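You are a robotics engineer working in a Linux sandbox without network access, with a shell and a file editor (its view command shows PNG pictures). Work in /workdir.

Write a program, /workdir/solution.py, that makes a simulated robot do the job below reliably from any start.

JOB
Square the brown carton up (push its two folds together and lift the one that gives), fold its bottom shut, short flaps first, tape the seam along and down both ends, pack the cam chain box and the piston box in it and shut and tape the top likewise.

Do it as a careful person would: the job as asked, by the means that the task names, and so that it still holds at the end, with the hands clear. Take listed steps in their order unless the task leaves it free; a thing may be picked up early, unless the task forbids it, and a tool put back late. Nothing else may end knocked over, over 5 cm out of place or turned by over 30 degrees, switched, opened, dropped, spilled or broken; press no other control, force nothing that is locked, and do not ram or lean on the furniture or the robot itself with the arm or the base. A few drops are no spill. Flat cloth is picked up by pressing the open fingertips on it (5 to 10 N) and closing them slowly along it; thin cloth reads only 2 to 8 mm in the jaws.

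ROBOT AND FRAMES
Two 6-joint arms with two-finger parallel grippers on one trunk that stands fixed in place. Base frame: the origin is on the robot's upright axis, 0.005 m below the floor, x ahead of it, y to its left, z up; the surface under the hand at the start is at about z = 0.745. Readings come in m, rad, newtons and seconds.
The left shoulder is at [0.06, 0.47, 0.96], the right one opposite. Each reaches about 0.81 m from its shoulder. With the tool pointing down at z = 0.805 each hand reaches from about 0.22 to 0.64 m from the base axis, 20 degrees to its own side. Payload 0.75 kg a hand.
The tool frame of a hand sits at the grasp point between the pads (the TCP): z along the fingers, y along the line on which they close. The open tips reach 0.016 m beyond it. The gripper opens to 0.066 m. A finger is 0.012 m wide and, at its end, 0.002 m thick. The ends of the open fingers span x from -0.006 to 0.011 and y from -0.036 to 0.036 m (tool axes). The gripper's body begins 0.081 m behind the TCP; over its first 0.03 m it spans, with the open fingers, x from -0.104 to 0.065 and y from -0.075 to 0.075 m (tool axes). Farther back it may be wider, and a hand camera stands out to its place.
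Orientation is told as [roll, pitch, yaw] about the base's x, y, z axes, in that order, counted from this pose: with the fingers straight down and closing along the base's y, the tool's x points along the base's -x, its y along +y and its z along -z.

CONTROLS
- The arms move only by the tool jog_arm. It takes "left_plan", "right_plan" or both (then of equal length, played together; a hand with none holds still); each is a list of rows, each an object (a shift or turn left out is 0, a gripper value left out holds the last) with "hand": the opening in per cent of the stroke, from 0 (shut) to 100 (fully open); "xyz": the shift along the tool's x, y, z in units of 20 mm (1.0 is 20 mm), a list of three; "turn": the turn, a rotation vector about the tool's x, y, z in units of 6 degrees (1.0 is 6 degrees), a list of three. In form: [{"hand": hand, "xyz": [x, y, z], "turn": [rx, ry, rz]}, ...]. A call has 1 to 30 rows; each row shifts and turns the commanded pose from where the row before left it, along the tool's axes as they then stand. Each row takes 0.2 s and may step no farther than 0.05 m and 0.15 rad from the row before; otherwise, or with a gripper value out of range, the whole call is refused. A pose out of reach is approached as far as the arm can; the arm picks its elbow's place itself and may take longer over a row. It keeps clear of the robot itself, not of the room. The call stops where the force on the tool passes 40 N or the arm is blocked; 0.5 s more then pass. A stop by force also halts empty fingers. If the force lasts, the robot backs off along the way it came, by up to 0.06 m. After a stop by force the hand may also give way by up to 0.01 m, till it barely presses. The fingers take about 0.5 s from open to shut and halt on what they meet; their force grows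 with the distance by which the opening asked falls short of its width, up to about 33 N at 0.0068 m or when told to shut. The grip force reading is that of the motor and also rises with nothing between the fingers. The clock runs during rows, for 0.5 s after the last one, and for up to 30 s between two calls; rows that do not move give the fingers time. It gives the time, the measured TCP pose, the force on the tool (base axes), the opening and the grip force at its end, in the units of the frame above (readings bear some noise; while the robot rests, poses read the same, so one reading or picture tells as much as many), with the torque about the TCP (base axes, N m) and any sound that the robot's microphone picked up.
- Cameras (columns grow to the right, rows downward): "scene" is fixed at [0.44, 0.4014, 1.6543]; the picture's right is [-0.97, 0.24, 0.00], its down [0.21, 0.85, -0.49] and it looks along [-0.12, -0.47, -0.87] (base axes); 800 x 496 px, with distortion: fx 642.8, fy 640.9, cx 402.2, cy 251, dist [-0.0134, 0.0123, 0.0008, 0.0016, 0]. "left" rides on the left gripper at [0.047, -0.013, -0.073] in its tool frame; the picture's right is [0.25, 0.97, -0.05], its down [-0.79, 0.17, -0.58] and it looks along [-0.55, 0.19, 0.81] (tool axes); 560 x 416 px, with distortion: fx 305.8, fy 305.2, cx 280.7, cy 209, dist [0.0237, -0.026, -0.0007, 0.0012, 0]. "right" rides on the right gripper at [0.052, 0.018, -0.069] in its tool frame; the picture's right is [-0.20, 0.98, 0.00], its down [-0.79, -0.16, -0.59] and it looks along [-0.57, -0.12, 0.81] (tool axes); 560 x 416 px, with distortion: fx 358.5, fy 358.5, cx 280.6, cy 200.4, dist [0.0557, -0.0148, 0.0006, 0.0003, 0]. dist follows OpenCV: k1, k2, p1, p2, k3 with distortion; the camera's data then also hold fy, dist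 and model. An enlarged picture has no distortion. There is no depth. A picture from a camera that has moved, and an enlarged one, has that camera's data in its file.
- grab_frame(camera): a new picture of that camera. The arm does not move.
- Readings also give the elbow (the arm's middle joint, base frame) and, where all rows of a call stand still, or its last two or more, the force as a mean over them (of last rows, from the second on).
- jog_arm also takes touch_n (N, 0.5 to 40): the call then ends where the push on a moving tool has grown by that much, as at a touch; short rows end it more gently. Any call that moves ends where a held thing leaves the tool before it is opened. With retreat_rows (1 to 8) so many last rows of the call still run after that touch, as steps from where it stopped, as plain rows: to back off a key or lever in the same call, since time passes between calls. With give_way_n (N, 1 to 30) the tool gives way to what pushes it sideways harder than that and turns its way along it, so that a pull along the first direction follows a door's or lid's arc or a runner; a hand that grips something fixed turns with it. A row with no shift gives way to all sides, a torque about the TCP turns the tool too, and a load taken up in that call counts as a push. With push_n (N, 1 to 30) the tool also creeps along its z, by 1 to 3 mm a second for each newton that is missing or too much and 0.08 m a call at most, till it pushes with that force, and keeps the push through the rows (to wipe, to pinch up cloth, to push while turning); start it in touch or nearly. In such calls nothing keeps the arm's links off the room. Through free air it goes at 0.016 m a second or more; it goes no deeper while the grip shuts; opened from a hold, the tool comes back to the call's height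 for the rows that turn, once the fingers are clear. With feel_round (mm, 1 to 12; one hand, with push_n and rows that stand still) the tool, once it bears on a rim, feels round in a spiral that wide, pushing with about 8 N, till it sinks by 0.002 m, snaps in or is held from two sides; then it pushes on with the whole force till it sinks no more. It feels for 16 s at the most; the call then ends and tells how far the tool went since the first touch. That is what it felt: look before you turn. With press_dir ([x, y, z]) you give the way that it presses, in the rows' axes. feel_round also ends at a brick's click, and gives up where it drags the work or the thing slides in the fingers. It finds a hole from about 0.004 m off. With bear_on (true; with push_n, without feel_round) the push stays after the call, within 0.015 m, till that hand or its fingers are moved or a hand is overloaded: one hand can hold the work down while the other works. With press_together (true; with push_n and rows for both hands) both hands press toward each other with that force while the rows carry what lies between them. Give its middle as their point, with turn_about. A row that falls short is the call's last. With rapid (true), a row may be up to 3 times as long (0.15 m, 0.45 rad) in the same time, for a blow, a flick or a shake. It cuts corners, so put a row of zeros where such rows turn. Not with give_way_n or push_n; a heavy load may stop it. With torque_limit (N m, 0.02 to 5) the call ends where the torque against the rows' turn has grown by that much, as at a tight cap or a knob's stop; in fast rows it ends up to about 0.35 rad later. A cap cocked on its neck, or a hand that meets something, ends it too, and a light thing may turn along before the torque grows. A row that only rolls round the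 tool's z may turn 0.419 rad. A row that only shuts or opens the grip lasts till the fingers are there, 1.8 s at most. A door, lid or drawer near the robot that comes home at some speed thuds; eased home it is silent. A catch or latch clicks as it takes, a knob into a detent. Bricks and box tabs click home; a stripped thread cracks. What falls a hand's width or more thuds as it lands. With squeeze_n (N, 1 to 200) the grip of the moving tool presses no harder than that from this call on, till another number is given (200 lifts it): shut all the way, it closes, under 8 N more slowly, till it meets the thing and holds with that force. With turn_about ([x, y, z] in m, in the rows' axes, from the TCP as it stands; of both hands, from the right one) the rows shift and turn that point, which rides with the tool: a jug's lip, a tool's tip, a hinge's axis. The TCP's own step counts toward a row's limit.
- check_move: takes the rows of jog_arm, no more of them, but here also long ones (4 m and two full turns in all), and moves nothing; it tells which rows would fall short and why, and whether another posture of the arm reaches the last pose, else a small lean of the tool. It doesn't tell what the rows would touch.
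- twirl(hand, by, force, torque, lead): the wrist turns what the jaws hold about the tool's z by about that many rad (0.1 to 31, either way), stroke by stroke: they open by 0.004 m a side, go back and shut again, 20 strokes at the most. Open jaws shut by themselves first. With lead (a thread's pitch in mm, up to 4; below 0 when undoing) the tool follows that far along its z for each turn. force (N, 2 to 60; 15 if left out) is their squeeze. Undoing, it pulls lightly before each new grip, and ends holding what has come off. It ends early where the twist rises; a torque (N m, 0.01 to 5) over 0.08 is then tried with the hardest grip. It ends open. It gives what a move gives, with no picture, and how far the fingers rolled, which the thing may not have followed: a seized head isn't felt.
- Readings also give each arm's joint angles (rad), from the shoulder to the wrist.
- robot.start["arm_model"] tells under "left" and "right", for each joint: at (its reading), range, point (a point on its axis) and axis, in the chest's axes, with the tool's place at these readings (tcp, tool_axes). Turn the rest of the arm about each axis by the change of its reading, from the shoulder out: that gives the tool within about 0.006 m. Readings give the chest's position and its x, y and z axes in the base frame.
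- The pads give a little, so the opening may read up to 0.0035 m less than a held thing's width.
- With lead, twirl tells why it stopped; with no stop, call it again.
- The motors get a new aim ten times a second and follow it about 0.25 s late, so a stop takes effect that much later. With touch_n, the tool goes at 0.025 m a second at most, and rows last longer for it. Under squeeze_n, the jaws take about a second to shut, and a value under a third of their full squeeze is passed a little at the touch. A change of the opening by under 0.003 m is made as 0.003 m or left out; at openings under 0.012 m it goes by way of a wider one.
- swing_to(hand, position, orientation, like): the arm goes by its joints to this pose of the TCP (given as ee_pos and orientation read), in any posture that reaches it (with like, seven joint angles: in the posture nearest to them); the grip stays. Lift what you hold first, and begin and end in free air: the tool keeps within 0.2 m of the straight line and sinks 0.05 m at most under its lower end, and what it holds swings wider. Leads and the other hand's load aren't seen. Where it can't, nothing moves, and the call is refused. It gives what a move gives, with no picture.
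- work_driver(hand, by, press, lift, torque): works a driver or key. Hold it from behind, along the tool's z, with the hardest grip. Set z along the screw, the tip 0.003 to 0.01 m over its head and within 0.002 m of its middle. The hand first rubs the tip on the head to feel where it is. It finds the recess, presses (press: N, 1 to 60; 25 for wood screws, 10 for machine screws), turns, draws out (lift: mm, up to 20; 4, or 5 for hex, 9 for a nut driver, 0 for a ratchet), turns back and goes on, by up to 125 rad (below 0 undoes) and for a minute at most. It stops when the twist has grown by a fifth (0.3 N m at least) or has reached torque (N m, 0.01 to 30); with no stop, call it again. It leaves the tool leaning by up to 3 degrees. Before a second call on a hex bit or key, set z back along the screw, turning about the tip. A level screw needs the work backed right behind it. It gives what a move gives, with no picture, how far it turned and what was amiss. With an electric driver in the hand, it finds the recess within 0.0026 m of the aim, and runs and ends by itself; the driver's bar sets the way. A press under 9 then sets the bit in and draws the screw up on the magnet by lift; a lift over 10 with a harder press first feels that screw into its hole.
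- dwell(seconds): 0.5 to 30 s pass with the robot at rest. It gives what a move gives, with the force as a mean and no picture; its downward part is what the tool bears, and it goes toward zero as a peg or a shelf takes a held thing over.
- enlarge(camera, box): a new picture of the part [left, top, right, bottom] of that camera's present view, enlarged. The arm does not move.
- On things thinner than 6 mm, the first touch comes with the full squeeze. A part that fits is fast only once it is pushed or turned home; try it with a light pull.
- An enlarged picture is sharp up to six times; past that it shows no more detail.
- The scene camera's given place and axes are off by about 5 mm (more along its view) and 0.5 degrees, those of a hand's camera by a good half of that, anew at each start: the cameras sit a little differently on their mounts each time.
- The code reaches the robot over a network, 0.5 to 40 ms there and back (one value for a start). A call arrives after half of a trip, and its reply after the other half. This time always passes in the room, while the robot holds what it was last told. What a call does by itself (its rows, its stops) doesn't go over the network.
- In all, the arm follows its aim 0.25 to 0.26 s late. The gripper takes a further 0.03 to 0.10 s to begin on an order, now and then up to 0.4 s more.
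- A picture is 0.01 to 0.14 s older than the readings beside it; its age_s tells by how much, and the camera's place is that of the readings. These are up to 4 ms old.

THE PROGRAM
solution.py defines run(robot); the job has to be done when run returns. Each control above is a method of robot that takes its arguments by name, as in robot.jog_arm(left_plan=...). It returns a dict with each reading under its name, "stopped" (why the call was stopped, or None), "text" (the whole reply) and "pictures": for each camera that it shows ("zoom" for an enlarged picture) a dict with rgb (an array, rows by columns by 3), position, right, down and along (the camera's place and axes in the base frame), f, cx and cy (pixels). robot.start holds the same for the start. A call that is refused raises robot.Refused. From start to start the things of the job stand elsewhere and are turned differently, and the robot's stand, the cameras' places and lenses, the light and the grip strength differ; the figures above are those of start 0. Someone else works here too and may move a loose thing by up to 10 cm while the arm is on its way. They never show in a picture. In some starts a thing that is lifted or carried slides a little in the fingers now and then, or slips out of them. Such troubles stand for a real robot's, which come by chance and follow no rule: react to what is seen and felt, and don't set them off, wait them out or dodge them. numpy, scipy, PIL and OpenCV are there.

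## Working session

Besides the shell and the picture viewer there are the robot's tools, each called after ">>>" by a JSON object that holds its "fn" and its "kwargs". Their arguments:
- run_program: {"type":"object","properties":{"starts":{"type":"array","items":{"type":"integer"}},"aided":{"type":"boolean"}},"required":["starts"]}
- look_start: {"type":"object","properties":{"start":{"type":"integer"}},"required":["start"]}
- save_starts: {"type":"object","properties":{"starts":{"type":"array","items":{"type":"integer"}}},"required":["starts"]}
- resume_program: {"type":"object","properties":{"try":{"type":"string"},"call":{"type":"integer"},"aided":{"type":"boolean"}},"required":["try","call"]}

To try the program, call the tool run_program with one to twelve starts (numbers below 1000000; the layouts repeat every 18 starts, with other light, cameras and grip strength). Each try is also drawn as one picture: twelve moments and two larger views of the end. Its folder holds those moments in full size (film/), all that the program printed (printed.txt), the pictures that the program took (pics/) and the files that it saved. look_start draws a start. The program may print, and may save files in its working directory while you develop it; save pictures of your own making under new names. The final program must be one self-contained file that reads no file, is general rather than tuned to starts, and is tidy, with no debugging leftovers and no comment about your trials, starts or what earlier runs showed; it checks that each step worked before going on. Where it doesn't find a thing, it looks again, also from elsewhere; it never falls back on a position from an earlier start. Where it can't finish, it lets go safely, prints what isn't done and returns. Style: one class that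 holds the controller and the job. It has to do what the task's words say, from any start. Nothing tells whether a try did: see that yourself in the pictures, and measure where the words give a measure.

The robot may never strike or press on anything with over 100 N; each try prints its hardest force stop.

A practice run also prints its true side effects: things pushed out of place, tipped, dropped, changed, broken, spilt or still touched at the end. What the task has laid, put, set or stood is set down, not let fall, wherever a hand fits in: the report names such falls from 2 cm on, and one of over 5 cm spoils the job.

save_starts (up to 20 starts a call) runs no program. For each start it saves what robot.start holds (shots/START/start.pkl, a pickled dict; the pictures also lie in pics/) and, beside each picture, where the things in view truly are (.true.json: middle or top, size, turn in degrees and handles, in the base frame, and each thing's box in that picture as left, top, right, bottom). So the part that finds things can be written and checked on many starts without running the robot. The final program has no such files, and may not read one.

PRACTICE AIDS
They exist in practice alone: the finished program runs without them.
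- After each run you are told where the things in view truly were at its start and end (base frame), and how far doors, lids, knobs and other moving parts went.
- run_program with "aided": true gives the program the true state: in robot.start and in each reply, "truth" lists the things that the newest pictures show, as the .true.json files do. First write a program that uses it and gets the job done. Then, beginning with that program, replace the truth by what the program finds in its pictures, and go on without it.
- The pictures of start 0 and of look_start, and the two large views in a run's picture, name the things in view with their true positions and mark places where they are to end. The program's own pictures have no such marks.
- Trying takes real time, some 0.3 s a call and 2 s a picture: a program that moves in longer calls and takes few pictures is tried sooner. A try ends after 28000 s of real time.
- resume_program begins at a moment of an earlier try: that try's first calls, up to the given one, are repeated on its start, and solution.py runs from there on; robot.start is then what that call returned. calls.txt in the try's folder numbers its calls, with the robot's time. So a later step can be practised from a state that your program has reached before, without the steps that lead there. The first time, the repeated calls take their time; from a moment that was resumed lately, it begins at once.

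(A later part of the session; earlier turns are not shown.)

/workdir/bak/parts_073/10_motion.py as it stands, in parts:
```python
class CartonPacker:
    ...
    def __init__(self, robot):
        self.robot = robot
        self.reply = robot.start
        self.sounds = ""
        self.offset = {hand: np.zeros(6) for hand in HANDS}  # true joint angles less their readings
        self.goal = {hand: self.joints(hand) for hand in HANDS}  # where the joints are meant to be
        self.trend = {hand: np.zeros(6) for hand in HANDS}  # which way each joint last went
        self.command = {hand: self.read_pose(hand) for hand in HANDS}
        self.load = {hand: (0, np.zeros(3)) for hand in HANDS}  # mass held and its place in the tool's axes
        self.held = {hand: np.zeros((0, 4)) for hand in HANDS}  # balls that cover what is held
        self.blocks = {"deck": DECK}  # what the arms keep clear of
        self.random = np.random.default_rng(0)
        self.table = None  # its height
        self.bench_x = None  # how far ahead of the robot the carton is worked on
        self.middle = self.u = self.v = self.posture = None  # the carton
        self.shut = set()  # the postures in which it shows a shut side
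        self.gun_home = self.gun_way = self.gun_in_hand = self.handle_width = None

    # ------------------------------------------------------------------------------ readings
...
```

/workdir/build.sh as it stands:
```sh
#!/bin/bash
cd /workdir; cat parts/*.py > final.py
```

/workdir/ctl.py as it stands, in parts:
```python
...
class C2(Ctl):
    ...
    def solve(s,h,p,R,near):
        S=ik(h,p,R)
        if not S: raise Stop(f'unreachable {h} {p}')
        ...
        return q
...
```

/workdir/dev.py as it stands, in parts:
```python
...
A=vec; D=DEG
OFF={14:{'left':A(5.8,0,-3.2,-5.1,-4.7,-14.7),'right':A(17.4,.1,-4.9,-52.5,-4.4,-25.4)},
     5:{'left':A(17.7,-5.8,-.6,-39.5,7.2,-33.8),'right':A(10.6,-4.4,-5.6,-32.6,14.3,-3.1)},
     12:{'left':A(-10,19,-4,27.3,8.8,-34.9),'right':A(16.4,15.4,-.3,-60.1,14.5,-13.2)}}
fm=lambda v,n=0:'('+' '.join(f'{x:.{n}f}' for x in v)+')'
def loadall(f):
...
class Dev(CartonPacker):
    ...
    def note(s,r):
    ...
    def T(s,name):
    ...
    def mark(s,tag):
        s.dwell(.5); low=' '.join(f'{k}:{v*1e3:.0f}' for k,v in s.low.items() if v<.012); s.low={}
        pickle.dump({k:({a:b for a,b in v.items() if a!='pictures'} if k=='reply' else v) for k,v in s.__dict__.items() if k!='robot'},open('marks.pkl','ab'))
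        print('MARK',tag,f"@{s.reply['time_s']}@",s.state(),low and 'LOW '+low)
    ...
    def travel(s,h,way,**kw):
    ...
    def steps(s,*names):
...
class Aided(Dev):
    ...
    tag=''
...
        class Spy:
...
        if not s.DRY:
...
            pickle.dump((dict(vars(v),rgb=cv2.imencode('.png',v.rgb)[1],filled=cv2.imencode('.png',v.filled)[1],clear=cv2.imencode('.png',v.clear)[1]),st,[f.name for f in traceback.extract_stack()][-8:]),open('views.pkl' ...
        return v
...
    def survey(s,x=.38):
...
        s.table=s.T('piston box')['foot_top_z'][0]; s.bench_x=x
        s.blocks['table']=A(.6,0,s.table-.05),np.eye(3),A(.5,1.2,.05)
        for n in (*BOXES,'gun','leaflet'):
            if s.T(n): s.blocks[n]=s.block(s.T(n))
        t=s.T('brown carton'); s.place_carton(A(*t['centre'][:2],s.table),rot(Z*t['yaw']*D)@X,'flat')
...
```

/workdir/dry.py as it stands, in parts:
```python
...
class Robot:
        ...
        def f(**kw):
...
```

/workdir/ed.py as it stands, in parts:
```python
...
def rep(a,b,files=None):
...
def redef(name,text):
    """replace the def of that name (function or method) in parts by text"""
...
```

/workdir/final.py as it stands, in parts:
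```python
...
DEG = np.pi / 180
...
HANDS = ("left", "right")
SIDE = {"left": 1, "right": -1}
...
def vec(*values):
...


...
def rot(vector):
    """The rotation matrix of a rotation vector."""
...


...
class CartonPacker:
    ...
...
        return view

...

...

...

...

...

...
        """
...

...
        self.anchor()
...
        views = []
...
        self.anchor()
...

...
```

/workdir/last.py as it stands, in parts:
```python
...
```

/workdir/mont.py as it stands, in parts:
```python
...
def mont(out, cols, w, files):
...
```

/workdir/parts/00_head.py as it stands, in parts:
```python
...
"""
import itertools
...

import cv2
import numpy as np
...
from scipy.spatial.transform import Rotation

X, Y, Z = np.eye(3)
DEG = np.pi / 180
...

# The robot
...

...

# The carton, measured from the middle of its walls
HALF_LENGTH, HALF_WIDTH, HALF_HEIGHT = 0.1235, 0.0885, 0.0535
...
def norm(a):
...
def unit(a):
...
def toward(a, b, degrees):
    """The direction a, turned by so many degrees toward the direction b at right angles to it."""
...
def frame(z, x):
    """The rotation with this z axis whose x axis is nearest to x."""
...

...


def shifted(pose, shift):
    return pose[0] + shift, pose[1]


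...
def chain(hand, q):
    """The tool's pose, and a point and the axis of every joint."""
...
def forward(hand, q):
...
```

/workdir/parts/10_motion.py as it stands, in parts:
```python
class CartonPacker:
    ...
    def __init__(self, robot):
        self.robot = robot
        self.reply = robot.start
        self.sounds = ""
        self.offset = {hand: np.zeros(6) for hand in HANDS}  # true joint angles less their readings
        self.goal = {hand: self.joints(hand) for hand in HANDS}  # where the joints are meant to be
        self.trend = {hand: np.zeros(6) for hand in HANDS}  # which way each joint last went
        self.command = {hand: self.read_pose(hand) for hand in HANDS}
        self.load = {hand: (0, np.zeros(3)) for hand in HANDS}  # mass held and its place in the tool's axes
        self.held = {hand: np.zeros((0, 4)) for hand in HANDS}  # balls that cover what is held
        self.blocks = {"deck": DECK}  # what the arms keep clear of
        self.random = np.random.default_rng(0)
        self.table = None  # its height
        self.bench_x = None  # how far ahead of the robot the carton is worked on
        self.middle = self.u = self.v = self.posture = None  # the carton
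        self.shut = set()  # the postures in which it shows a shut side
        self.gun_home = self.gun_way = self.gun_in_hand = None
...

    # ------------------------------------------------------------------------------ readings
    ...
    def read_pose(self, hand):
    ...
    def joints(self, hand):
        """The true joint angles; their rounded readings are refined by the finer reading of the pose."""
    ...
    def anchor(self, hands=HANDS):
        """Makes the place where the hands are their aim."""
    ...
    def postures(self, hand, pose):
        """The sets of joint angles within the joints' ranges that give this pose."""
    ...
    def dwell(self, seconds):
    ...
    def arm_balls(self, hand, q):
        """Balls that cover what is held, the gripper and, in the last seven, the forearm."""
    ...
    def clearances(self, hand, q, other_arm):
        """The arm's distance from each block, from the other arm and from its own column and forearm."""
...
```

View /workdir/view/a.png

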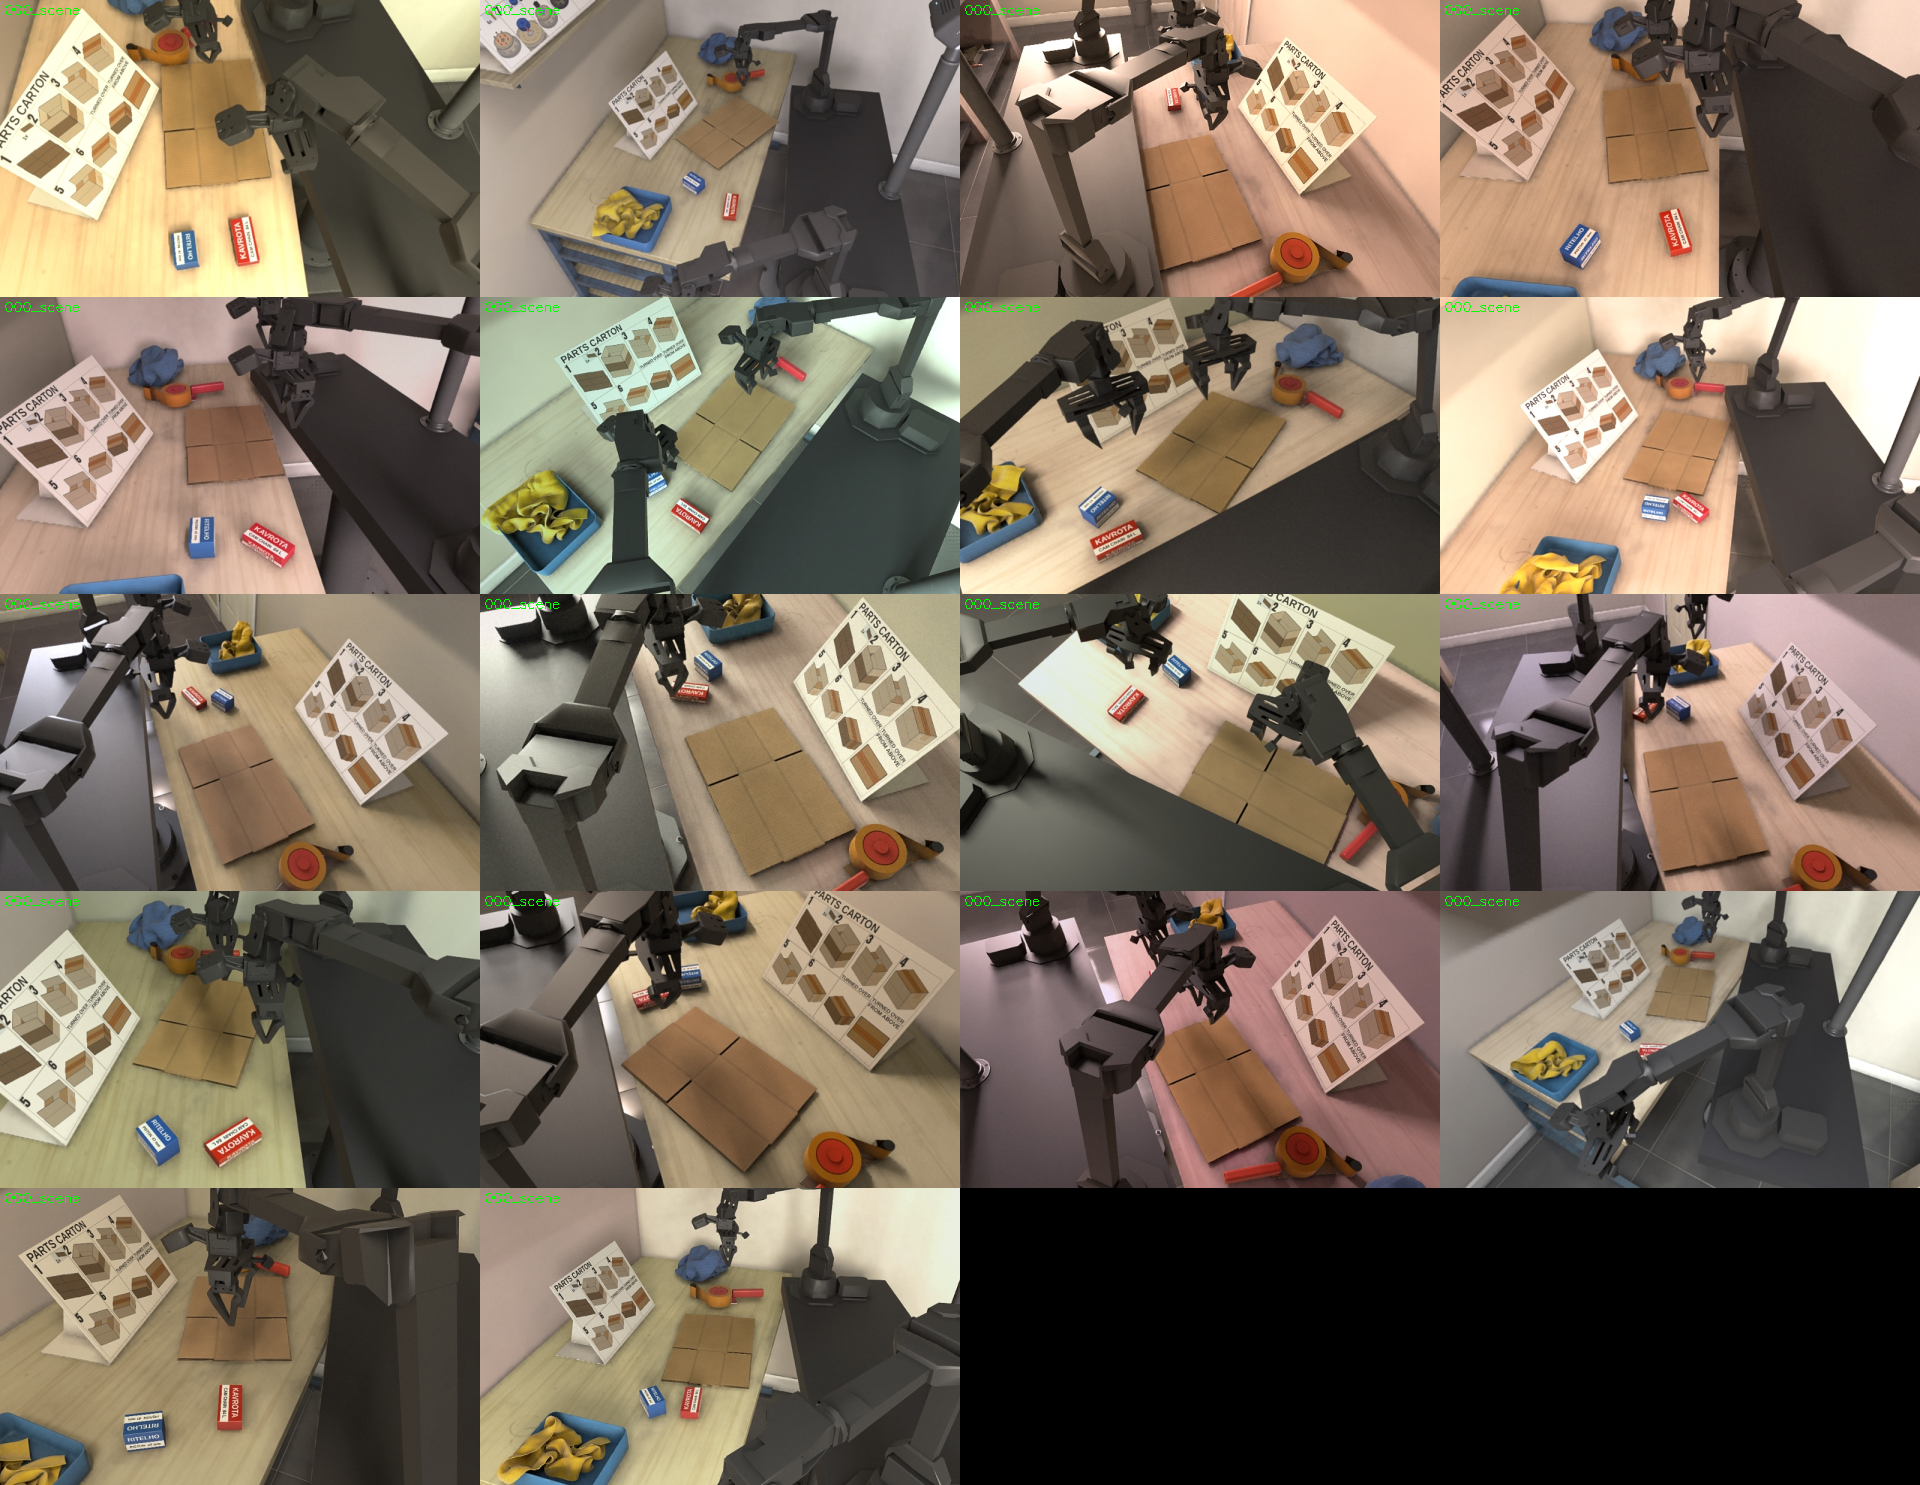

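```bash
cd /workdir && cat > parts/05_pictures.py <<'E'
# ---------------------------------------------------------------------------------- pictures
def skew(a):
    return np.cross(np.eye(3), a[..., None, :])


def project(view, points):
    """The pixels at which points appear in a view, and their depths."""
    local = (points - view.eye) @ view.axes
    depth = local[..., 2]
    return local[..., :2] / np.maximum(depth, 0.02)[..., None] * view.focal + view.centre, depth


def rays(view, pixels):
    flat = (pixels - view.centre) / view.focal
    return unit(flat @ view.axes[:, :2].T + view.axes[:, 2])


def match_features(views):
    """Points seen in three views or more: their rough places, and rows of (view, point, column, row)."""
    sift, pixels, looks = cv2.SIFT_create(2000, contrastThreshold=0.02), [], []
    for view in views:
        keys, look = sift.detectAndCompute(cv2.cvtColor(view.rgb, cv2.COLOR_RGB2GRAY), view.clear)
        pixels.append(np.array([key.pt for key in keys]).reshape(-1, 2) - 0.25)
        looks.append(np.sqrt(look / look.sum(1, keepdims=True)) if len(keys) > 2 else np.zeros((2, 128), "f4"))
    first = np.cumsum([0, *map(len, pixels)])
    links = [np.zeros((0, 2), int)]
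    for (i, a), (j, b) in itertools.combinations(enumerate(views), 2):
        pairs = np.array([(best.queryIdx, best.trainIdx) for best, second in cv2.BFMatcher().knnMatch(looks[i], looks[j], k=2)
                          if best.distance < 0.75 * second.distance], int).reshape(-1, 2)
        ray_a, ray_b, base = rays(a, pixels[i][pairs[:, 0]]), rays(b, pixels[j][pairs[:, 1]]), b.eye - a.eye
        pairs = pairs[abs(np.cross(ray_a, ray_b) @ base) < 0.02 + 0.15 * norm(base)]
        if len(pairs) >= 14:
            flat_a, flat_b = (pixels[i][pairs[:, 0]] - a.centre) / a.focal, (pixels[j][pairs[:, 1]] - b.centre) / b.focal
            agree = cv2.findEssentialMat(flat_a, flat_b, np.eye(3), cv2.RANSAC, 0.999, 0.003)[1]
            if agree is not None and agree.sum() >= 14:
                links.append(pairs[agree.ravel() > 0] + first[[i, j]])
    links = np.vstack(links)
    graph = sparse.coo_matrix((np.ones(len(links)), links.T), shape=(first[-1], first[-1]))
    track = sparse.csgraph.connected_components(graph, directed=False)[1]
    seen_in, pixels = np.repeat(np.arange(len(views)), np.diff(first)), np.vstack(pixels)
    points, sightings = [], []
    for label in np.flatnonzero(np.bincount(track) >= 3):
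        members = np.flatnonzero(track == label)
        across = np.array([np.eye(3) - np.outer(ray, ray) for ray in (rays(views[seen_in[m]], pixels[m]) for m in members)])
        if len(set(seen_in[members])) == len(members) and np.linalg.eigvalsh(across.sum(0))[0] > 0.03:
            sightings += [(seen_in[m], len(points), *pixels[m]) for m in members]
            points.append(np.linalg.solve(across.sum(0), sum(part @ views[i].eye for part, i in zip(across, seen_in[members]))))
    return np.array(points), np.array(sightings)


E
python3 - <<'E'
from ed import *
rep('''import itertools

import cv2
import numpy as np
from scipy.spatial.transform import Rotation
''','''import itertools
from types import SimpleNamespace

import cv2
import numpy as np
from scipy import sparse
from scipy.spatial.transform import Rotation
''')
rep('''# The carton, measured from''','''# What the self-calibration expects: the spread of the joints' offsets, of their play and of the cameras' mounts
OFFSET_SPREAD = np.array([15, 12, 8, 50, 15, 30]) * 1e-3
PLAY_SPREAD = np.array([1, 1, 1.5, 3, 2, 3]) * 1e-3
MOUNT_SPREAD = {"left": (0.003, 0.005), "right": (0.003, 0.005), "scene": (0.01, 0.01)}
SURVEY = {  # a camera's place, its roll in degrees and the sign of the wrist's bend: postures that tell the offsets apart
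    "left": [(0.4, 0.1, 1.05, -90, 1), (0.2, 0.1, 0.95, 180, 1), (0.4, 0, 1.15, 90, 1), (0.2, 0.4, 1.05, 90, 1),
             (0.3, 0.3, 1.05, 90, 1), (0.3, 0.3, 1.05, -90, -1), (0.3, 0.3, 1.3, -90, -1)],
    "right": [(0.2, 0.1, 1.05, -90, 1), (0.4, -0.3, 1.15, 180, 1), (0.4, -0.4, 1.05, 180, 1), (0.2, -0.6, 0.95, 180, 1),
              (0.4, -0.4, 1.15, 0, 1), (0.2, 0.1, 1.05, -90, -1), (0.4, -0.4, 1.15, 0, -1)]}

# The carton, measured from''')
rep('''        self.gun_home = self.gun_way = self.gun_in_hand = self.handle_width = None
''','''        self.gun_home = self.gun_way = self.gun_in_hand = None
        self.mount = {}  # each camera's pose on what carries it
        for camera, picture in robot.start["pictures"].items():
            position, rotation = self.read_pose(camera) if camera in HANDS else BASE
            self.mount[camera] = (picture["position"] - position) @ rotation, rotation.T @ frame(vec(*picture["along"]), picture["right"])
''')
rep('''DEG = np.pi / 180
''','''DEG = np.pi / 180
BASE = np.zeros(3), np.eye(3)
''')
rep('''def shifted(pose, shift):''','''def composed(outer, inner):
    """A pose that is given in the axes of another, in the axes in which that one is given."""
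    return outer[0] + outer[1] @ inner[0], outer[1] @ inner[1]


def shifted(pose, shift):''')
E
cat > parts/15_cameras.py <<'E'
    # ------------------------------------------------------------------------------ cameras
    def snap(self, camera):
        """A new picture, free of distortion, with the joints' readings at that moment."""
        picture = self.robot.grab_frame(camera=camera)["pictures"][camera]
        lens = np.array([[picture["f"], 0, picture["cx"]], [0, picture.get("fy", picture["f"]), picture["cy"]], [0, 0, 1]])
        view = SimpleNamespace(camera=camera, focal=lens.diagonal()[:2], centre=lens[:2, 2],
                               readings={hand: self.joints(hand) - self.offset[hand] for hand in HANDS})
        view.rgb, view.filled = (cv2.undistort(layer, lens, vec(*picture.get("dist", np.zeros(5))))
                                 for layer in (picture["rgb"], np.full(picture["rgb"].shape[:2], 255, np.uint8)))
        self.locate(view)
        self.mask_arms(view)
        return view

    def locate(self, view, play=0):
        """Works out where the view's camera truly was."""
        camera = view.camera
        carrier = forward(camera, view.readings[camera] + self.offset[camera] + play) if camera in HANDS else BASE
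        view.eye, view.axes = composed(carrier, self.mount[camera])

    def mask_arms(self, view):
        """Marks the pixels that no part of the arms hides."""
        view.clear = cv2.erode(view.filled // 255, np.ones((5, 5)), borderValue=0)
        balls = np.vstack([self.arm_balls(hand, view.readings[hand] + self.offset[hand]) for hand in HANDS])
        for pixel, depth, radius in zip(*project(view, balls[:, :3]), balls[:, 3]):
            if depth > radius + 0.03:
                cv2.circle(view.clear, pixel.astype(int).tolist(), int(view.focal[0] * radius / depth) + 4, 0, -1)

    def look(self, hand, eye, target, rolls=range(0, 360, 30), wrist=0):
        """Takes the hand's camera to a place, faces the target with the roll that comes easiest, and gives the view."""
        along, (place, axes) = unit(target - eye), self.mount[hand]
        options = []
        for roll in rolls:
            rotation = frame(along, np.cross(along, Z)) @ rot(Z * roll * DEG) @ axes.T
            options += [q for q in self.postures(hand, (eye - rotation @ place, rotation)) if q[4] * wrist >= 0 and abs(q[4]) > 0.25]
        if not options:
            raise RuntimeError(f"the {hand} camera cannot look from {eye.round(2)}")
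        easiest = min(options, key=lambda q: abs(q - self.goal[hand]).sum())
        self.travel(hand, [forward(hand, easiest)], wrist=easiest[4])
        self.dwell(0.5)
        return self.snap(hand)

    def rest(self, hand):
        """Takes the hand up and out to its own side."""
        self.travel(hand, [(vec(0.3, 0.6 * SIDE[hand], 1.1), frame(toward(-Z, X, 20), -X))], wrist=1)

    def calibrate(self, views):
        """Finds the joints' offsets and the cameras' mounts with which all views agree on where things are.

        This is a bundle adjustment. Gives the points that it used.
        """
        points, sightings = match_features(views)
        if len(points) < 60:
            raise RuntimeError("the cameras see too little to calibrate the arms")
        seen_in, point = sightings[:, :2].T.astype(int)
        flat = np.array([(pixel - views[i].centre) / views[i].focal for i, pixel in zip(seen_in, sightings[:, 2:])])
        spreads = {**{(hand, "offset"): OFFSET_SPREAD for hand in HANDS}, **{i: PLAY_SPREAD for i in range(len(views))},
                   **{camera: np.repeat(spread, 3) for camera, spread in MOUNT_SPREAD.items()}}
        slot, prior = {key: k for k, key in enumerate(spreads)}, np.concatenate(list(spreads.values())) ** -2.0
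        change, offset, mount = np.zeros((len(slot), 6)), dict(self.offset), dict(self.mount)
        for tolerance in np.maximum(0.05 * 0.75 ** np.arange(24), 0.002):
            effect = np.zeros((len(views), 6, len(slot), 6))  # of the unknowns on the place and turn of each view
            for i, view in enumerate(views):
                self.locate(view, change[slot[i]])
                effect[i, :, slot[view.camera]] = np.kron(np.eye(2), view.axes)
                if view.camera in HANDS:
                    _, pivots, axes = chain(view.camera, view.readings[view.camera] + self.offset[view.camera])
                    effect[i, :, slot[i]] = effect[i, :, slot[view.camera, "offset"]] = np.c_[np.cross(axes, view.eye - pivots), axes].T
            axes = np.array([view.axes for view in views])[seen_in]
            sight = points[point] - np.array([view.eye for view in views])[seen_in]
            local = np.einsum("nji,nj->ni", axes, sight)
            depth = np.maximum(local[:, 2:], 0.05)
            error = local[:, :2] / depth - flat
            weight = (tolerance ** 2 + (error ** 2).sum(1, keepdims=True)) ** -0.5
            by_point = (axes[:, :, :2] - axes[:, :, 2:] * (local[:, :2] / depth)[:, None]).swapaxes(1, 2) * (weight / depth)[:, None]
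            by_rest = np.concatenate([-by_point, by_point @ skew(sight)], 2) @ effect.reshape(len(views), 6, -1)[seen_in]
            rest = np.concatenate([by_rest, (error * weight)[..., None]], 2)
            sums = np.zeros((len(points), 3, 3 + rest.shape[2]))
            np.add.at(sums, point, by_point.swapaxes(1, 2) @ np.concatenate([by_point, rest], 2))
            follows = np.linalg.solve(sums[..., :3] + 10 * np.eye(3), sums[..., 3:])  # the points are eliminated first
            rest = (rest - by_point @ follows[point]).reshape(-1, rest.shape[2])
            normal = rest.T @ rest
            step = -np.linalg.solve(normal[:-1, :-1] + np.diag(prior), normal[:-1, -1] + prior * change.ravel())
            points, change = points - follows @ np.r_[step, 1], change + step.reshape(-1, 6)
            self.offset = {hand: offset[hand] + change[slot[hand, "offset"]] for hand in HANDS}
            self.mount = {camera: composed(mount[camera], (change[slot[camera], :3], rot(change[slot[camera], 3:]))) for camera in mount}
        if np.median(norm(error)) > 0.003:
            raise RuntimeError("the cameras' views do not agree")
        return points[np.bincount(point, norm(error) < 0.003) >= 3]

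    def survey(self):
        """Looks over the table in many postures, keeping well above all that may stand on it, and calibrates."""
        self.blocks["table"] = vec(0.6, 0, 0.75), np.eye(3), vec(0.5, 1.2, 0.1)
        self.blocks["leaflet"] = vec(0.82, -0.2, 0.85), np.eye(3), vec(0.29, 0.45, 0.18)
        self.anchor()
        self.rest("right")
        views = []
        for hand, spots in (("left", (-0.1, 0.25)), ("right", (-0.2, -0.55))):
            for y in spots:
                views.append(self.look(hand, vec(0.3, y + 0.1 * SIDE[hand] * (abs(y) < 0.21), 1.2), vec(0.42, y, 0.75)))
            for *eye, roll, wrist in SURVEY[hand]:
                views.append(self.look(hand, vec(*eye), vec(0.66, -0.15, 0.84), [roll], wrist))
            self.rest(hand)
        views.append(self.snap("scene"))
        points = self.calibrate(views)
        self.anchor()
        return views, points

E
python3 - <<'E'
from ed import *
rep('''    def survey(s,x=.38):
        s.offset={h:OFF.get(s.start,{h:np.zeros(6)})[h]*1e-3 for h in HANDS}; s.anchor()
''','''    tag=''
    def snap(s,cam):
        g=s.robot.grab_frame
        class Spy:
            def grab_frame(_,**k): r=g(**k); s.note(r); return r
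        rb=s.robot; s.robot=Spy()
        try: v=super().snap(cam)
        finally: s.robot=rb
        if not s.DRY:
            st={k:copy.deepcopy(x) for k,x in s.__dict__.items() if k not in('robot','reply','views')}; st['reply']={a:b for a,b in s.reply.items() if a not in('pictures','truth')}
            pickle.dump((dict(vars(v),rgb=cv2.imencode('.png',v.rgb)[1],filled=cv2.imencode('.png',v.filled)[1],clear=cv2.imencode('.png',v.clear)[1]),st,[f.name for f in traceback.extract_stack()][-8:]),open('views.pkl','ab'))
        return v
    def calibrate(s,V):
        if s.DRY: return np.zeros((0,3))
        t=time.time(); P=super().calibrate(V); print('cal',len(P),*[fm(s.offset[h]*1e3,1) for h in HANDS],f'{time.time()-t:.0f}s'); return P
    def survey(s,x=.38):
        super().survey()
''')
E
cat > solution.py <<'E'
import sys; sys.path.insert(0,'/workdir')
from dev import *
def run(robot):
    c=Aided(robot); c.steps('survey')
E
for i in 14 5 12 0 1 10 15 2; do python3 dry.py $i; done
```

```text
dry ok
 survey  l.Ft:11;dry ok
  File "/workdir/solution.py", line 4, in run
  File "/workdir/dev.py", line 90, in steps
  File "/workdir/dev.py", line 114, in survey
  File "/workdir/final.py", line 604, in survey
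  File "/workdir/final.py", line 539, in look
RuntimeError: the left camera cannot look from [0.3  0.3  1.05]

 survey  l.Ft:12;dry ok
 survey  l.Ft:10;dry ok
  File "/workdir/solution.py", line 4, in run
  File "/workdir/dev.py", line 90, in steps
  File "/workdir/dev.py", line 119, in survey
TypeError: 'NoneType' object is not subscriptable

 survey  l.Ft:12;dry ok
  File "/workdir/solution.py", line 4, in run
  File "/workdir/dev.py", line 90, in steps
  File "/workdir/dev.py", line 119, in survey
TypeError: 'NoneType' object is not subscriptable
```

```bash
cd /workdir && python3 - <<'E'
from ed import *
rep('''                views.append(self.look(hand, vec(*eye), vec(0.66, -0.15, 0.84), [roll], wrist))
''','''                views += self.look(hand, vec(*eye), vec(0.66, -0.15, 0.84), (roll - 15, roll, roll + 15), wrist)
''')
rep('''                views.append(self.look(hand, vec(0.3, y + 0.1 * SIDE[hand] * (abs(y) < 0.21), 1.2), vec(0.42, y, 0.75)))
''','''                views += self.look(hand, vec(0.3, y + 0.1 * SIDE[hand] * (abs(y) < 0.21), 1.2), vec(0.42, y, 0.75))
''')
redef('look','''
    def look(self, hand, eye, target, rolls=range(0, 360, 30), wrist=0):
        """Takes the hand's camera to a place and faces the target. Gives a list of that view, empty if there is no way."""
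        along, (place, axes) = unit(target - eye), self.mount[hand]
        other_arm, options = self.arm_balls(OTHER[hand], self.goal[OTHER[hand]]), []
        for roll in rolls:
            rotation = frame(along, np.cross(along, Z)) @ rot(Z * roll * DEG) @ axes.T
            options += [q for q in self.postures(hand, (eye - rotation @ place, rotation))
                        if q[4] * wrist >= 0 and abs(q[4]) > 0.25 and q[2] > 0.75 and self.clearances(hand, q, other_arm).min() > 0.02]
        if not options:
            return []
        easiest = min(options, key=lambda q: abs(q - self.goal[hand]).sum())
        self.travel(hand, [forward(hand, easiest)], wrist=easiest[4])
        self.dwell(0.5)
        return [self.snap(hand)]
''')
rep("if s.DRY: return np.zeros((0,3))","if s.DRY: print('LOW',len(V)); return np.zeros((0,3))")
rep("s.table=s.T('piston box')['foot_top_z'][0]","s.table=(s.T('piston box') or s.T('brown carton'))['foot_top_z'][0]")
E
for i in 14 5 12 0 1 10 15 2; do python3 dry.py $i; done
```

```text
LOW 19;dry ok
LOW 19; survey  l.Ft:11;dry ok
LOW 19; survey  l.Ft:12;dry ok
LOW 19; survey  l.Ft:12;dry ok
LOW 19; survey  l.Ft:10;dry ok
LOW 19
  File "/workdir/solution.py", line 4, in run
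  File "/workdir/dev.py", line 90, in steps
  File "/workdir/dev.py", line 119, in survey
TypeError: 'NoneType' object is not subscriptable

LOW 19; survey  l.Ft:12;dry ok
LOW 19
  File "/workdir/solution.py", line 4, in run
  File "/workdir/dev.py", line 90, in steps
  File "/workdir/dev.py", line 119, in survey
TypeError: 'NoneType' object is not subscriptable
```

>>> {"fn": "run_program", "kwargs": {"starts": [14,5,12], "aided": true}}

```text
start 14: the program ran to its end; ended at 161 s after 77 calls; force stops 0; side effects: none; picture: runs/074_start14/film.png
truly, at the start (base frame, m): brown carton middle [0.39, -0.14, 0.749], turned -87.0 degrees; cam chain box middle [0.37, 0.198, 0.761], turned -102.0 degrees; brown carton inside top [0.346, -0.142, 0.836], turned -87.0 degrees; piston box middle [0.479, 0.224, 0.773], turned -32.0 degrees; brown carton left wall middle [0.389, -0.105, 0.756], turned to 2.0 degrees (shut 90.0, open 0.0); brown carton left bottom flap middle [0.299, -0.109, 0.756], turned to 0.0 degrees (shut 90.0, open 0.0); brown carton front bottom flap middle [0.297, -0.145, 0.749], turned to 0.0 degrees (shut 90.0, open 0.0); brown carton left top flap middle [0.479, -0.101, 0.756], turned to 0.0 degrees (shut 90.0, open 0.0); brown carton front top flap middle [0.484, -0.136, 0.749], turned to 0.0 degrees (shut 90.0, open 0.0); brown carton back wall middle [0.398, -0.31, 0.759], turned to 178.0 degrees (shut 90.0, open 0.0); brown carton back bottom flap middle [0.305, -0.314, 0.759], turned to 0.0 degrees (shut 90.0, open 0.0); brown carton back top flap middle [0.492, -0.306, 0.759], turned to 0.0 degrees (shut 90.0, open 0.0); brown carton right wall middle [0.4, -0.345, 0.752], turned to 2.0 degrees (shut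 90.0, open 0.0); brown carton right bottom flap middle [0.31, -0.349, 0.752], turned to -0.0 degrees (shut 90.0, open 0.0); brown carton right top flap middle [0.49, -0.341, 0.752], turned to -0.0 degrees (shut 90.0, open 0.0); red tape gun middle [0.438, -0.503, 0.776], turned -14.0 degrees
truly, at the end (base frame, m): brown carton middle [0.39, -0.14, 0.749], turned -87.0 degrees; cam chain box middle [0.37, 0.198, 0.761], turned -102.0 degrees; brown carton inside top [0.346, -0.142, 0.836], turned -87.0 degrees; piston box middle [0.479, 0.224, 0.773], turned -32.0 degrees; red tape gun middle [0.438, -0.503, 0.776], turned -14.0 degrees; blue work t-shirt middle [0.591, -0.744, 0.793], its own corners (two of the hem, then the upper outer ends) [[0.542, -0.839, 0.749], [0.563, -0.809, 0.749], [0.625, -0.843, 0.778], [0.61, -0.841, 0.751]], the middle of its top edge [0.616, -0.687, 0.826], 12% lying open; brown carton back bottom flap middle [0.305, -0.314, 0.759], turned to 0.0 degrees (shut 90.0, open 0.0)
truly, parts that move: brown carton left wall turns from 90 (shut) to 0 (open) degrees: 2 at the start, 2 to 2 on the way, 2 at the end; brown carton left bottom flap turns from 90 (shut) to 0 (open) degrees: 0 at the start, 0 to 0 on the way, 0 at the end; brown carton front bottom flap turns from 90 (shut) to 0 (open) degrees: 0 at the start, 0 to 0 on the way, 0 at the end; brown carton left top flap turns from 90 (shut) to 0 (open) degrees: 0 at the start, 0 to 0 on the way, 0 at the end; brown carton front top flap turns from 90 (shut) to 0 (open) degrees: 0 at the start, 0 to 0 on the way, 0 at the end; brown carton back wall turns from 90 (shut) to 0 (open) degrees: 178 at the start, 178 to 178 on the way, 178 at the end; brown carton back bottom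 flap turns from 90 (shut) to 0 (open) degrees: 0 at the start, 0 to 0 on the way, 0 at the end; brown carton back top flap turns from 90 (shut) to 0 (open) degrees: 0 at the start, 0 to 0 on the way, 0 at the end

start 5: the program ran to its end; ended at 162 s after 76 calls; force stops 0; side effects: none; picture: runs/074_start5/film.png
truly, at the start (base frame, m): brown carton middle [0.422, -0.101, 0.742], turned -87.0 degrees; cam chain box middle [0.325, 0.145, 0.753], turned 5.0 degrees; brown carton inside top [0.377, -0.103, 0.828], turned -87.0 degrees; piston box middle [0.479, 0.146, 0.764], turned -108.0 degrees; brown carton back bottom flap middle [0.337, -0.276, 0.751], turned to 0.0 degrees (shut 90.0, open 0.0); brown carton back wall middle [0.431, -0.271, 0.751], turned to 178.0 degrees (shut 90.0, open 0.0); brown carton front bottom flap middle [0.328, -0.106, 0.742], turned to 0.0 degrees (shut 90.0, open 0.0); brown carton left bottom flap middle [0.33, -0.071, 0.749], turned to 0.0 degrees (shut 90.0, open 0.0); brown carton left wall middle [0.42, -0.066, 0.749], turned to 2.0 degrees (shut 90.0, open 0.0); brown carton back top flap middle [0.525, -0.265, 0.751], turned to 0.0 degrees (shut 90.0, open 0.0); brown carton front top flap middle [0.515, -0.096, 0.742], turned to 0.0 degrees (shut 90.0, open 0.0); brown carton left top flap middle [0.509, -0.061, 0.749], turned to 0.0 degrees (shut 90.0, open 0.0); blue towel tub middle [0.617, 0.413, 0.768], turned -91.0 degrees; yellow towel middle [0.649, 0.409, 0.77], its own corners [[0.61, 0.414, 0.745], [0.546, 0.339, 0.761], [0.725, 0.317, 0.745], [0.746, 0.532, 0.767]], 29% lying open; red tape gun middle [0.495, -0.521, 0.769], turned -9.0 degrees; carton leaflet middle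 [0.784, -0.103, 0.873], turned -95.0 degrees
truly, at the end (base frame, m): brown carton middle [0.422, -0.101, 0.742], turned -87.0 degrees; cam chain box middle [0.325, 0.145, 0.753], turned 5.0 degrees; brown carton inside top [0.377, -0.103, 0.828], turned -87.0 degrees; piston box middle [0.479, 0.146, 0.764], turned -108.0 degrees; red tape gun middle [0.495, -0.521, 0.769], turned -9.0 degrees
truly, parts that move: brown carton back bottom flap turns from 90 (shut) to 0 (open) degrees: 0 at the start, 0 to 0 on the way, 0 at the end; brown carton back wall turns from 90 (shut) to 0 (open) degrees: 178 at the start, 178 to 178 on the way, 178 at the end; brown carton front bottom flap turns from 90 (shut) to 0 (open) degrees: 0 at the start, 0 to 0 on the way, 0 at the end; brown carton left bottom flap turns from 90 (shut) to 0 (open) degrees: 0 at the start, 0 to 0 on the way, 0 at the end; brown carton left wall turns from 90 (shut) to 0 (open) degrees: 2 at the start, 2 to 2 on the way, 2 at the end; brown carton back top flap turns from 90 (shut) to 0 (open) degrees: 0 at the start, 0 to 0 on the way, 0 at the end; brown carton front top flap turns from 90 (shut) to 0 (open) degrees: 0 at the start, 0 to 0 on the way, 0 at the end; brown carton left top flap turns from 90 (shut) to 0 (open) degrees: 0 at the start, 0 to 0 on the way, 0 at the end

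start 12: the program ran to its end; ended at 164 s after 78 calls; force stops 0; side effects: none; picture: runs/074_start12/film.png
truly, at the start (base frame, m): brown carton middle [0.467, -0.086, 0.747], turned -106.0 degrees; cam chain box middle [0.379, 0.217, 0.759], turned 36.0 degrees; brown carton inside top [0.424, -0.073, 0.833], turned -106.0 degrees; piston box middle [0.533, 0.221, 0.771], turned 130.0 degrees; brown carton front bottom flap middle [0.377, -0.06, 0.747], turned to 0.0 degrees (shut 90.0, open 0.0); brown carton left bottom flap middle [0.39, -0.027, 0.754], turned to 0.0 degrees (shut 90.0, open 0.0); brown carton left wall middle [0.477, -0.052, 0.754], turned to 2.0 degrees (shut 90.0, open 0.0); brown carton back bottom flap middle [0.329, -0.222, 0.757], turned to 0.0 degrees (shut 90.0, open 0.0); brown carton back wall middle [0.419, -0.249, 0.757], turned to 178.0 degrees (shut 90.0, open 0.0); brown carton front top flap middle [0.557, -0.113, 0.747], turned to 0.0 degrees (shut 90.0, open 0.0); brown carton left top flap middle [0.563, -0.078, 0.754], turned to 0.0 degrees (shut 90.0, open 0.0); brown carton back top flap middle [0.509, -0.276, 0.757], turned to 0.0 degrees (shut 90.0, open 0.0); carton leaflet middle [0.777, -0.001, 0.878], turned -102.0 degrees; red tape gun middle [0.502, -0.473, 0.774], turned 0.0 degrees
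truly, at the end (base frame, m): brown carton middle [0.467, -0.086, 0.747], turned -106.0 degrees; cam chain box middle [0.379, 0.217, 0.759], turned 36.0 degrees; brown carton inside top [0.424, -0.073, 0.833], turned -106.0 degrees; piston box middle [0.533, 0.221, 0.771], turned 130.0 degrees; red tape gun middle [0.502, -0.473, 0.774], turned 0.0 degrees
truly, parts that move: brown carton front bottom flap turns from 90 (shut) to 0 (open) degrees: 0 at the start, 0 to 0 on the way, 0 at the end; brown carton left bottom flap turns from 90 (shut) to 0 (open) degrees: 0 at the start, 0 to 0 on the way, 0 at the end; brown carton left wall turns from 90 (shut) to 0 (open) degrees: 2 at the start, 2 to 2 on the way, 2 at the end; brown carton back bottom flap turns from 90 (shut) to 0 (open) degrees: 0 at the start, 0 to 0 on the way, 0 at the end; brown carton back wall turns from 90 (shut) to 0 (open) degrees: 178 at the start, 178 to 178 on the way, 178 at the end; brown carton front top flap turns from 90 (shut) to 0 (open) degrees: 0 at the start, 0 to 0 on the way, 0 at the end; brown carton left top flap turns from 90 (shut) to 0 (open) degrees: 0 at the start, 0 to 0 on the way, 0 at the end; brown carton back top flap turns from 90 (shut) to 0 (open) degrees: 0 at the start, 0 to 0 on the way, 0 at the end
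```

```bash
cd /workdir && cat > vw.py <<'E'
"""recorded views: load(run) -> list of (view, state, stack); ctl(state) -> controller"""
import os; os.system('/workdir/build.sh')
from dev import *
from mont import mont
def load(run):
    o=[]
    for v,st,stack in loadall(glob.glob(f'/workdir/runs/{run}*/views.pkl')[0] if '_' not in run else f'/workdir/runs/{run}/views.pkl'):
        v=SimpleNamespace(**v)
        for k in ('rgb','filled','clear'): setattr(v,k,cv2.imdecode(getattr(v,k),-1))
        v.st,v.stack=st,stack; o.append(v)
    return o
def ctl(st,cls=CartonPacker):
    c=cls.__new__(cls); c.__dict__.update(copy.deepcopy(st)); return c
def marks(run): return loadall(f'/workdir/runs/{run}/marks.pkl')
def TT(st,name): return next((t for n,t in st['TT'].items() if n.endswith(name)),None)
def tblock(t): return A(*t['centre']),rot(Z*t['yaw']*D),A(*t['size'])/2
def bgr(v,mask=True):
    im=v.rgb[...,::-1].copy()
    if mask: cv2.drawContours(im,cv2.findContours(v.clear,cv2.RETR_LIST,1)[0],-1,(255,0,255),1)
    return im
def dots(im,v,P,col=(0,255,0),k=1,o=0):
    for p in ((project(v,P)[0]-o+.5)*k-.5).round().astype(int):
        if 0<=p[0]<im.shape[1] and 0<=p[1]<im.shape[0]: im[p[1],p[0]]=col
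    return im
E
python3 last.py; python3 - <<'E'
from vw import *
print({k:[fm(x,1) for x in v.values()] for k,v in OFF.items()})
V=load('074_start12'); mont('view/a.png',5,380,[bgr(v) for v in V])
E
```

```text
== 074_start12
cal 390 (-8.2 13.9 1.5 26.9 8.3 -36.7) (21.0 17.1 -2.9 -61.8 14.0 -11.9) 3s
survey #78 w2? b[0? -0? 0? 0?] t[0? -0? 0? 0?] (443 -167 752)-106 t(0.96 -0.28 0)? 
== 074_start14
cal 404 (3.4 -0.9 -2.5 -4.3 -4.7 -14.2) (18.7 4.0 -7.6 -52.7 -4.4 -24.8) 3s
survey #77 w2? b[0? -0? 0? 0] t[0? -0? 0? 0?] (394 -225 754)-87 t(1 0.05 0)? 
== 074_start5
cal 410 (16.9 -4.2 0.7 -38.8 7.8 -33.7) (13.4 -1.3 -7.6 -33.5 15.1 -0.8) 3s
survey #76 w2? b[0? -0? 0? 0?] t[0? -0? 0? 0?] (426 -186 747)-87 t(1 0.06 0)? 
{14: ['(5.8 0.0 -3.2 -5.1 -4.7 -14.7)', '(17.4 0.1 -4.9 -52.5 -4.4 -25.4)'], 5: ['(17.7 -5.8 -0.6 -39.5 7.2 -33.8)', '(10.6 -4.4 -5.6 -32.6 14.3 -3.1)'], 12: ['(-10.0 19.0 -4.0 27.3 8.8 -34.9)', '(16.4 15.4 -0.3 -60.1 14.5 -13.2)']}
```

View /workdir/view/a.png

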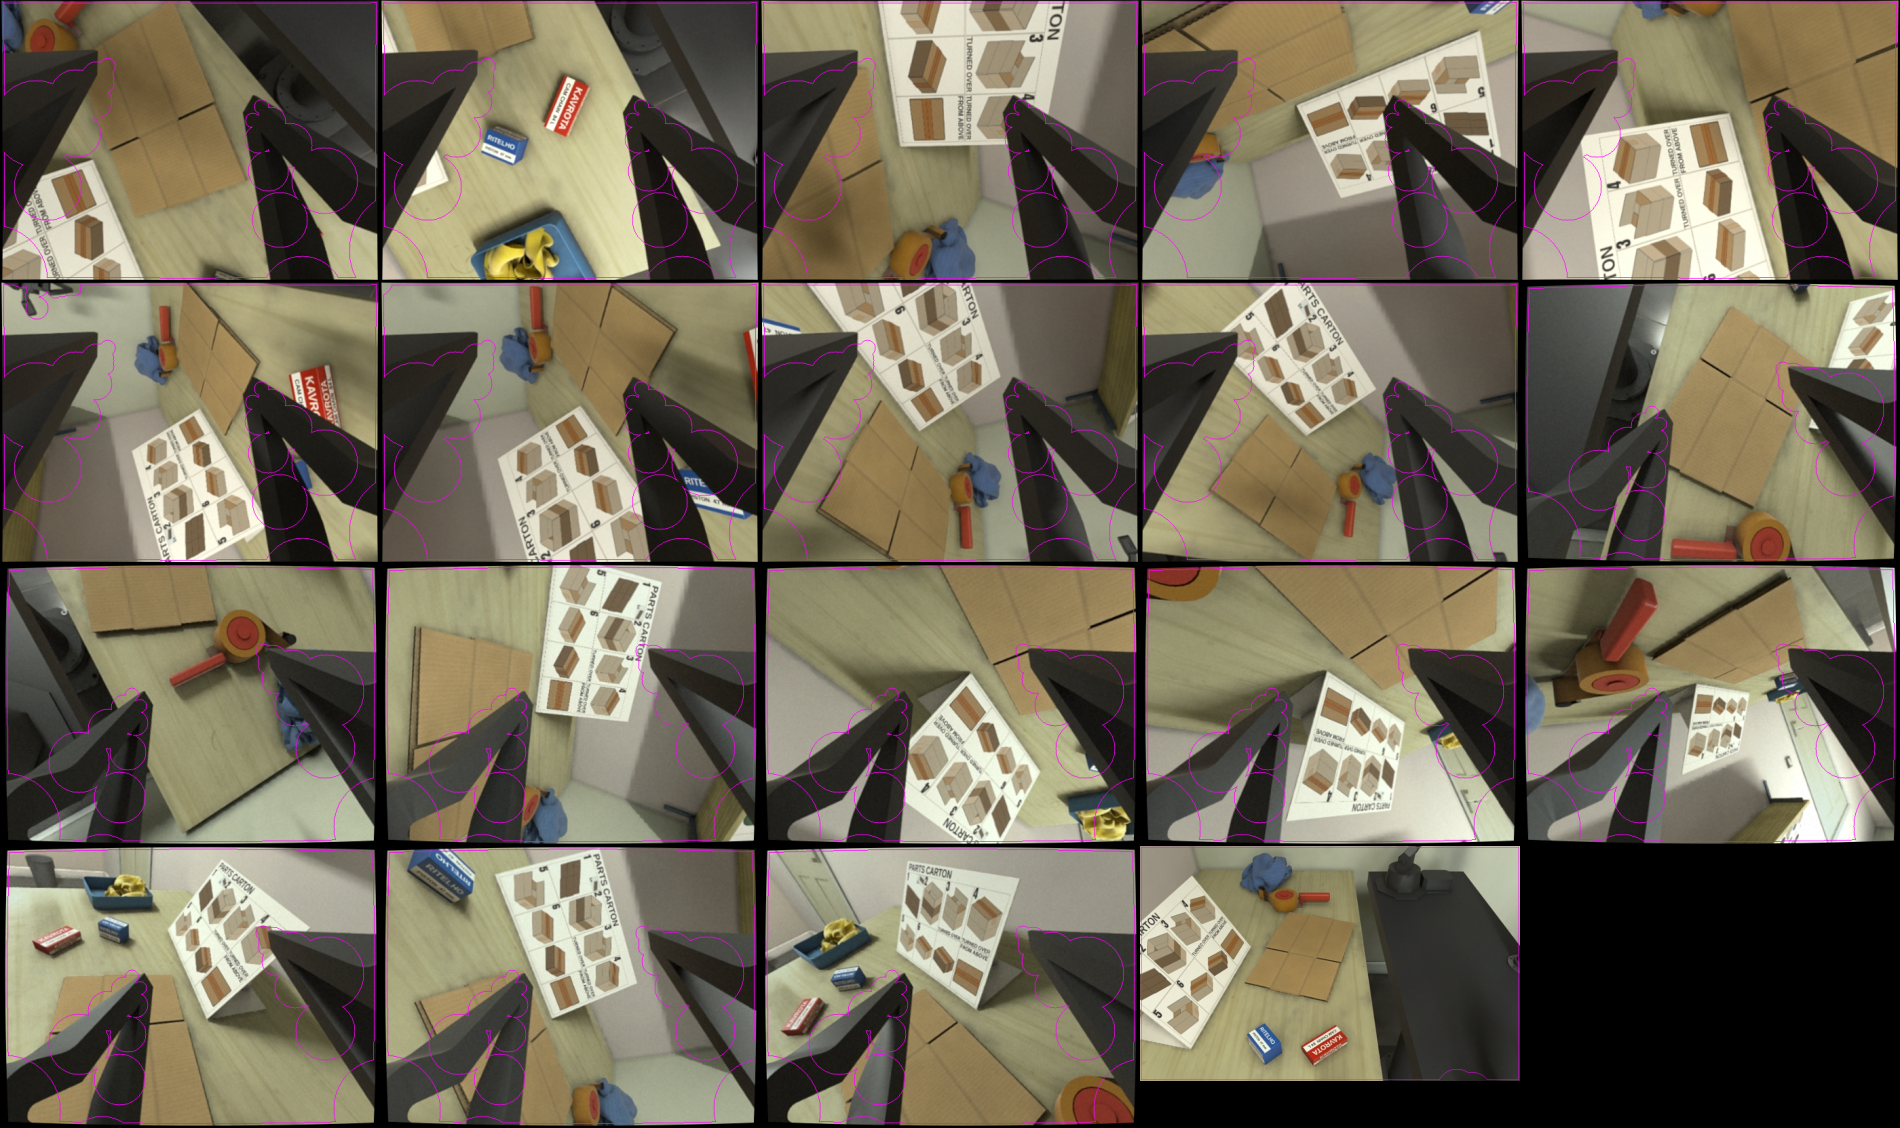

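```bash
cd /workdir; cat >> vw.py <<'E'
def ortho(v,o,a,b,w,h,res):
    xs,ys=np.meshgrid(np.arange(-w,w,res),np.arange(-h,h,res)); px=project(v,o+xs[...,None]*a+ys[...,None]*b)[0].astype('f4')
    im=cv2.remap(v.rgb[...,::-1],px[...,0],px[...,1],cv2.INTER_CUBIC)
    for t in np.arange(-.3,.3,.01):
        n=round(t*100); L=10 if n%5==0 else 4
        cv2.line(im,(round((t+w)/res),0),(round((t+w)/res),L),(0,255,0)); cv2.line(im,(0,round((t+h)/res)),(L,round((t+h)/res)),(0,255,0))
        if n%5==0: cv2.putText(im,str(n),(round((t+w)/res),22),0,.35,(0,255,0)); cv2.putText(im,str(n),(12,round((t+h)/res)),0,.35,(0,255,0))
    return im
def surveyed(run):
    V=[v for v in load(run) if 'survey' in v.stack]; st=marks(run)[0]; c=ctl(st)
    for v in V: c.locate(v)
    return V,st,c
E
python3 - <<'E'
from vw import *
V,st,c=surveyed('074_start12'); ims=[]
m,R,h=tblock(TT(st,'brown carton')); 
for i in (0,9,18): ims.append(ortho(V[i],m+.085*R[:,0]+.009*Z,R[:,0],-R[:,1],.24,.16,.00075))
m,R,h=tblock(TT(st,'gun'))
for i,z in ((10,.029),(10,.018),(18,.025)): ims.append(ortho(V[i],m+z*Z,R[:,0],-R[:,1],.18,.10,.18/320))
G=loadall('runs/073_start14/grips.pkl'); print(len(G))
ims+=[G[i][1]['rgb'][...,::-1] for i in (0,3,len(G)-3)]
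mont('view/a.png',3,640,ims)
E
ls runs/05[24]*/*.png runs/073*/*.png runs/049*/*.png runs/041*/*.png
```

```text
15
runs/041_start14/film.png
runs/041_start14/v00_fail.png
runs/041_start14/v01_l.png
runs/041_start14/v02_r.png
runs/049_start14/film.png
runs/049_start14/v00_fail.png
runs/049_start14/v01_l.png
runs/049_start14/v02_r.png
runs/052_start14/film.png
runs/052_start14/v00_roller.png
runs/052_start14/v01_taped.png
runs/052_start14/v02_near.png
runs/052_start14/v03_lying.png
runs/052_start14/v04_fail.png
runs/052_start14/v05_l.png
runs/052_start14/v06_r.png
runs/054_start14/film.png
runs/054_start14/v00_lying.png
runs/054_start14/v01_packed.png
runs/054_start14/v02_fail.png
runs/054_start14/v03_l.png
runs/054_start14/v04_r.png
runs/073_start14/film.png
runs/073_start14/v00_end.png
runs/073_start14/v01_near2.png
```

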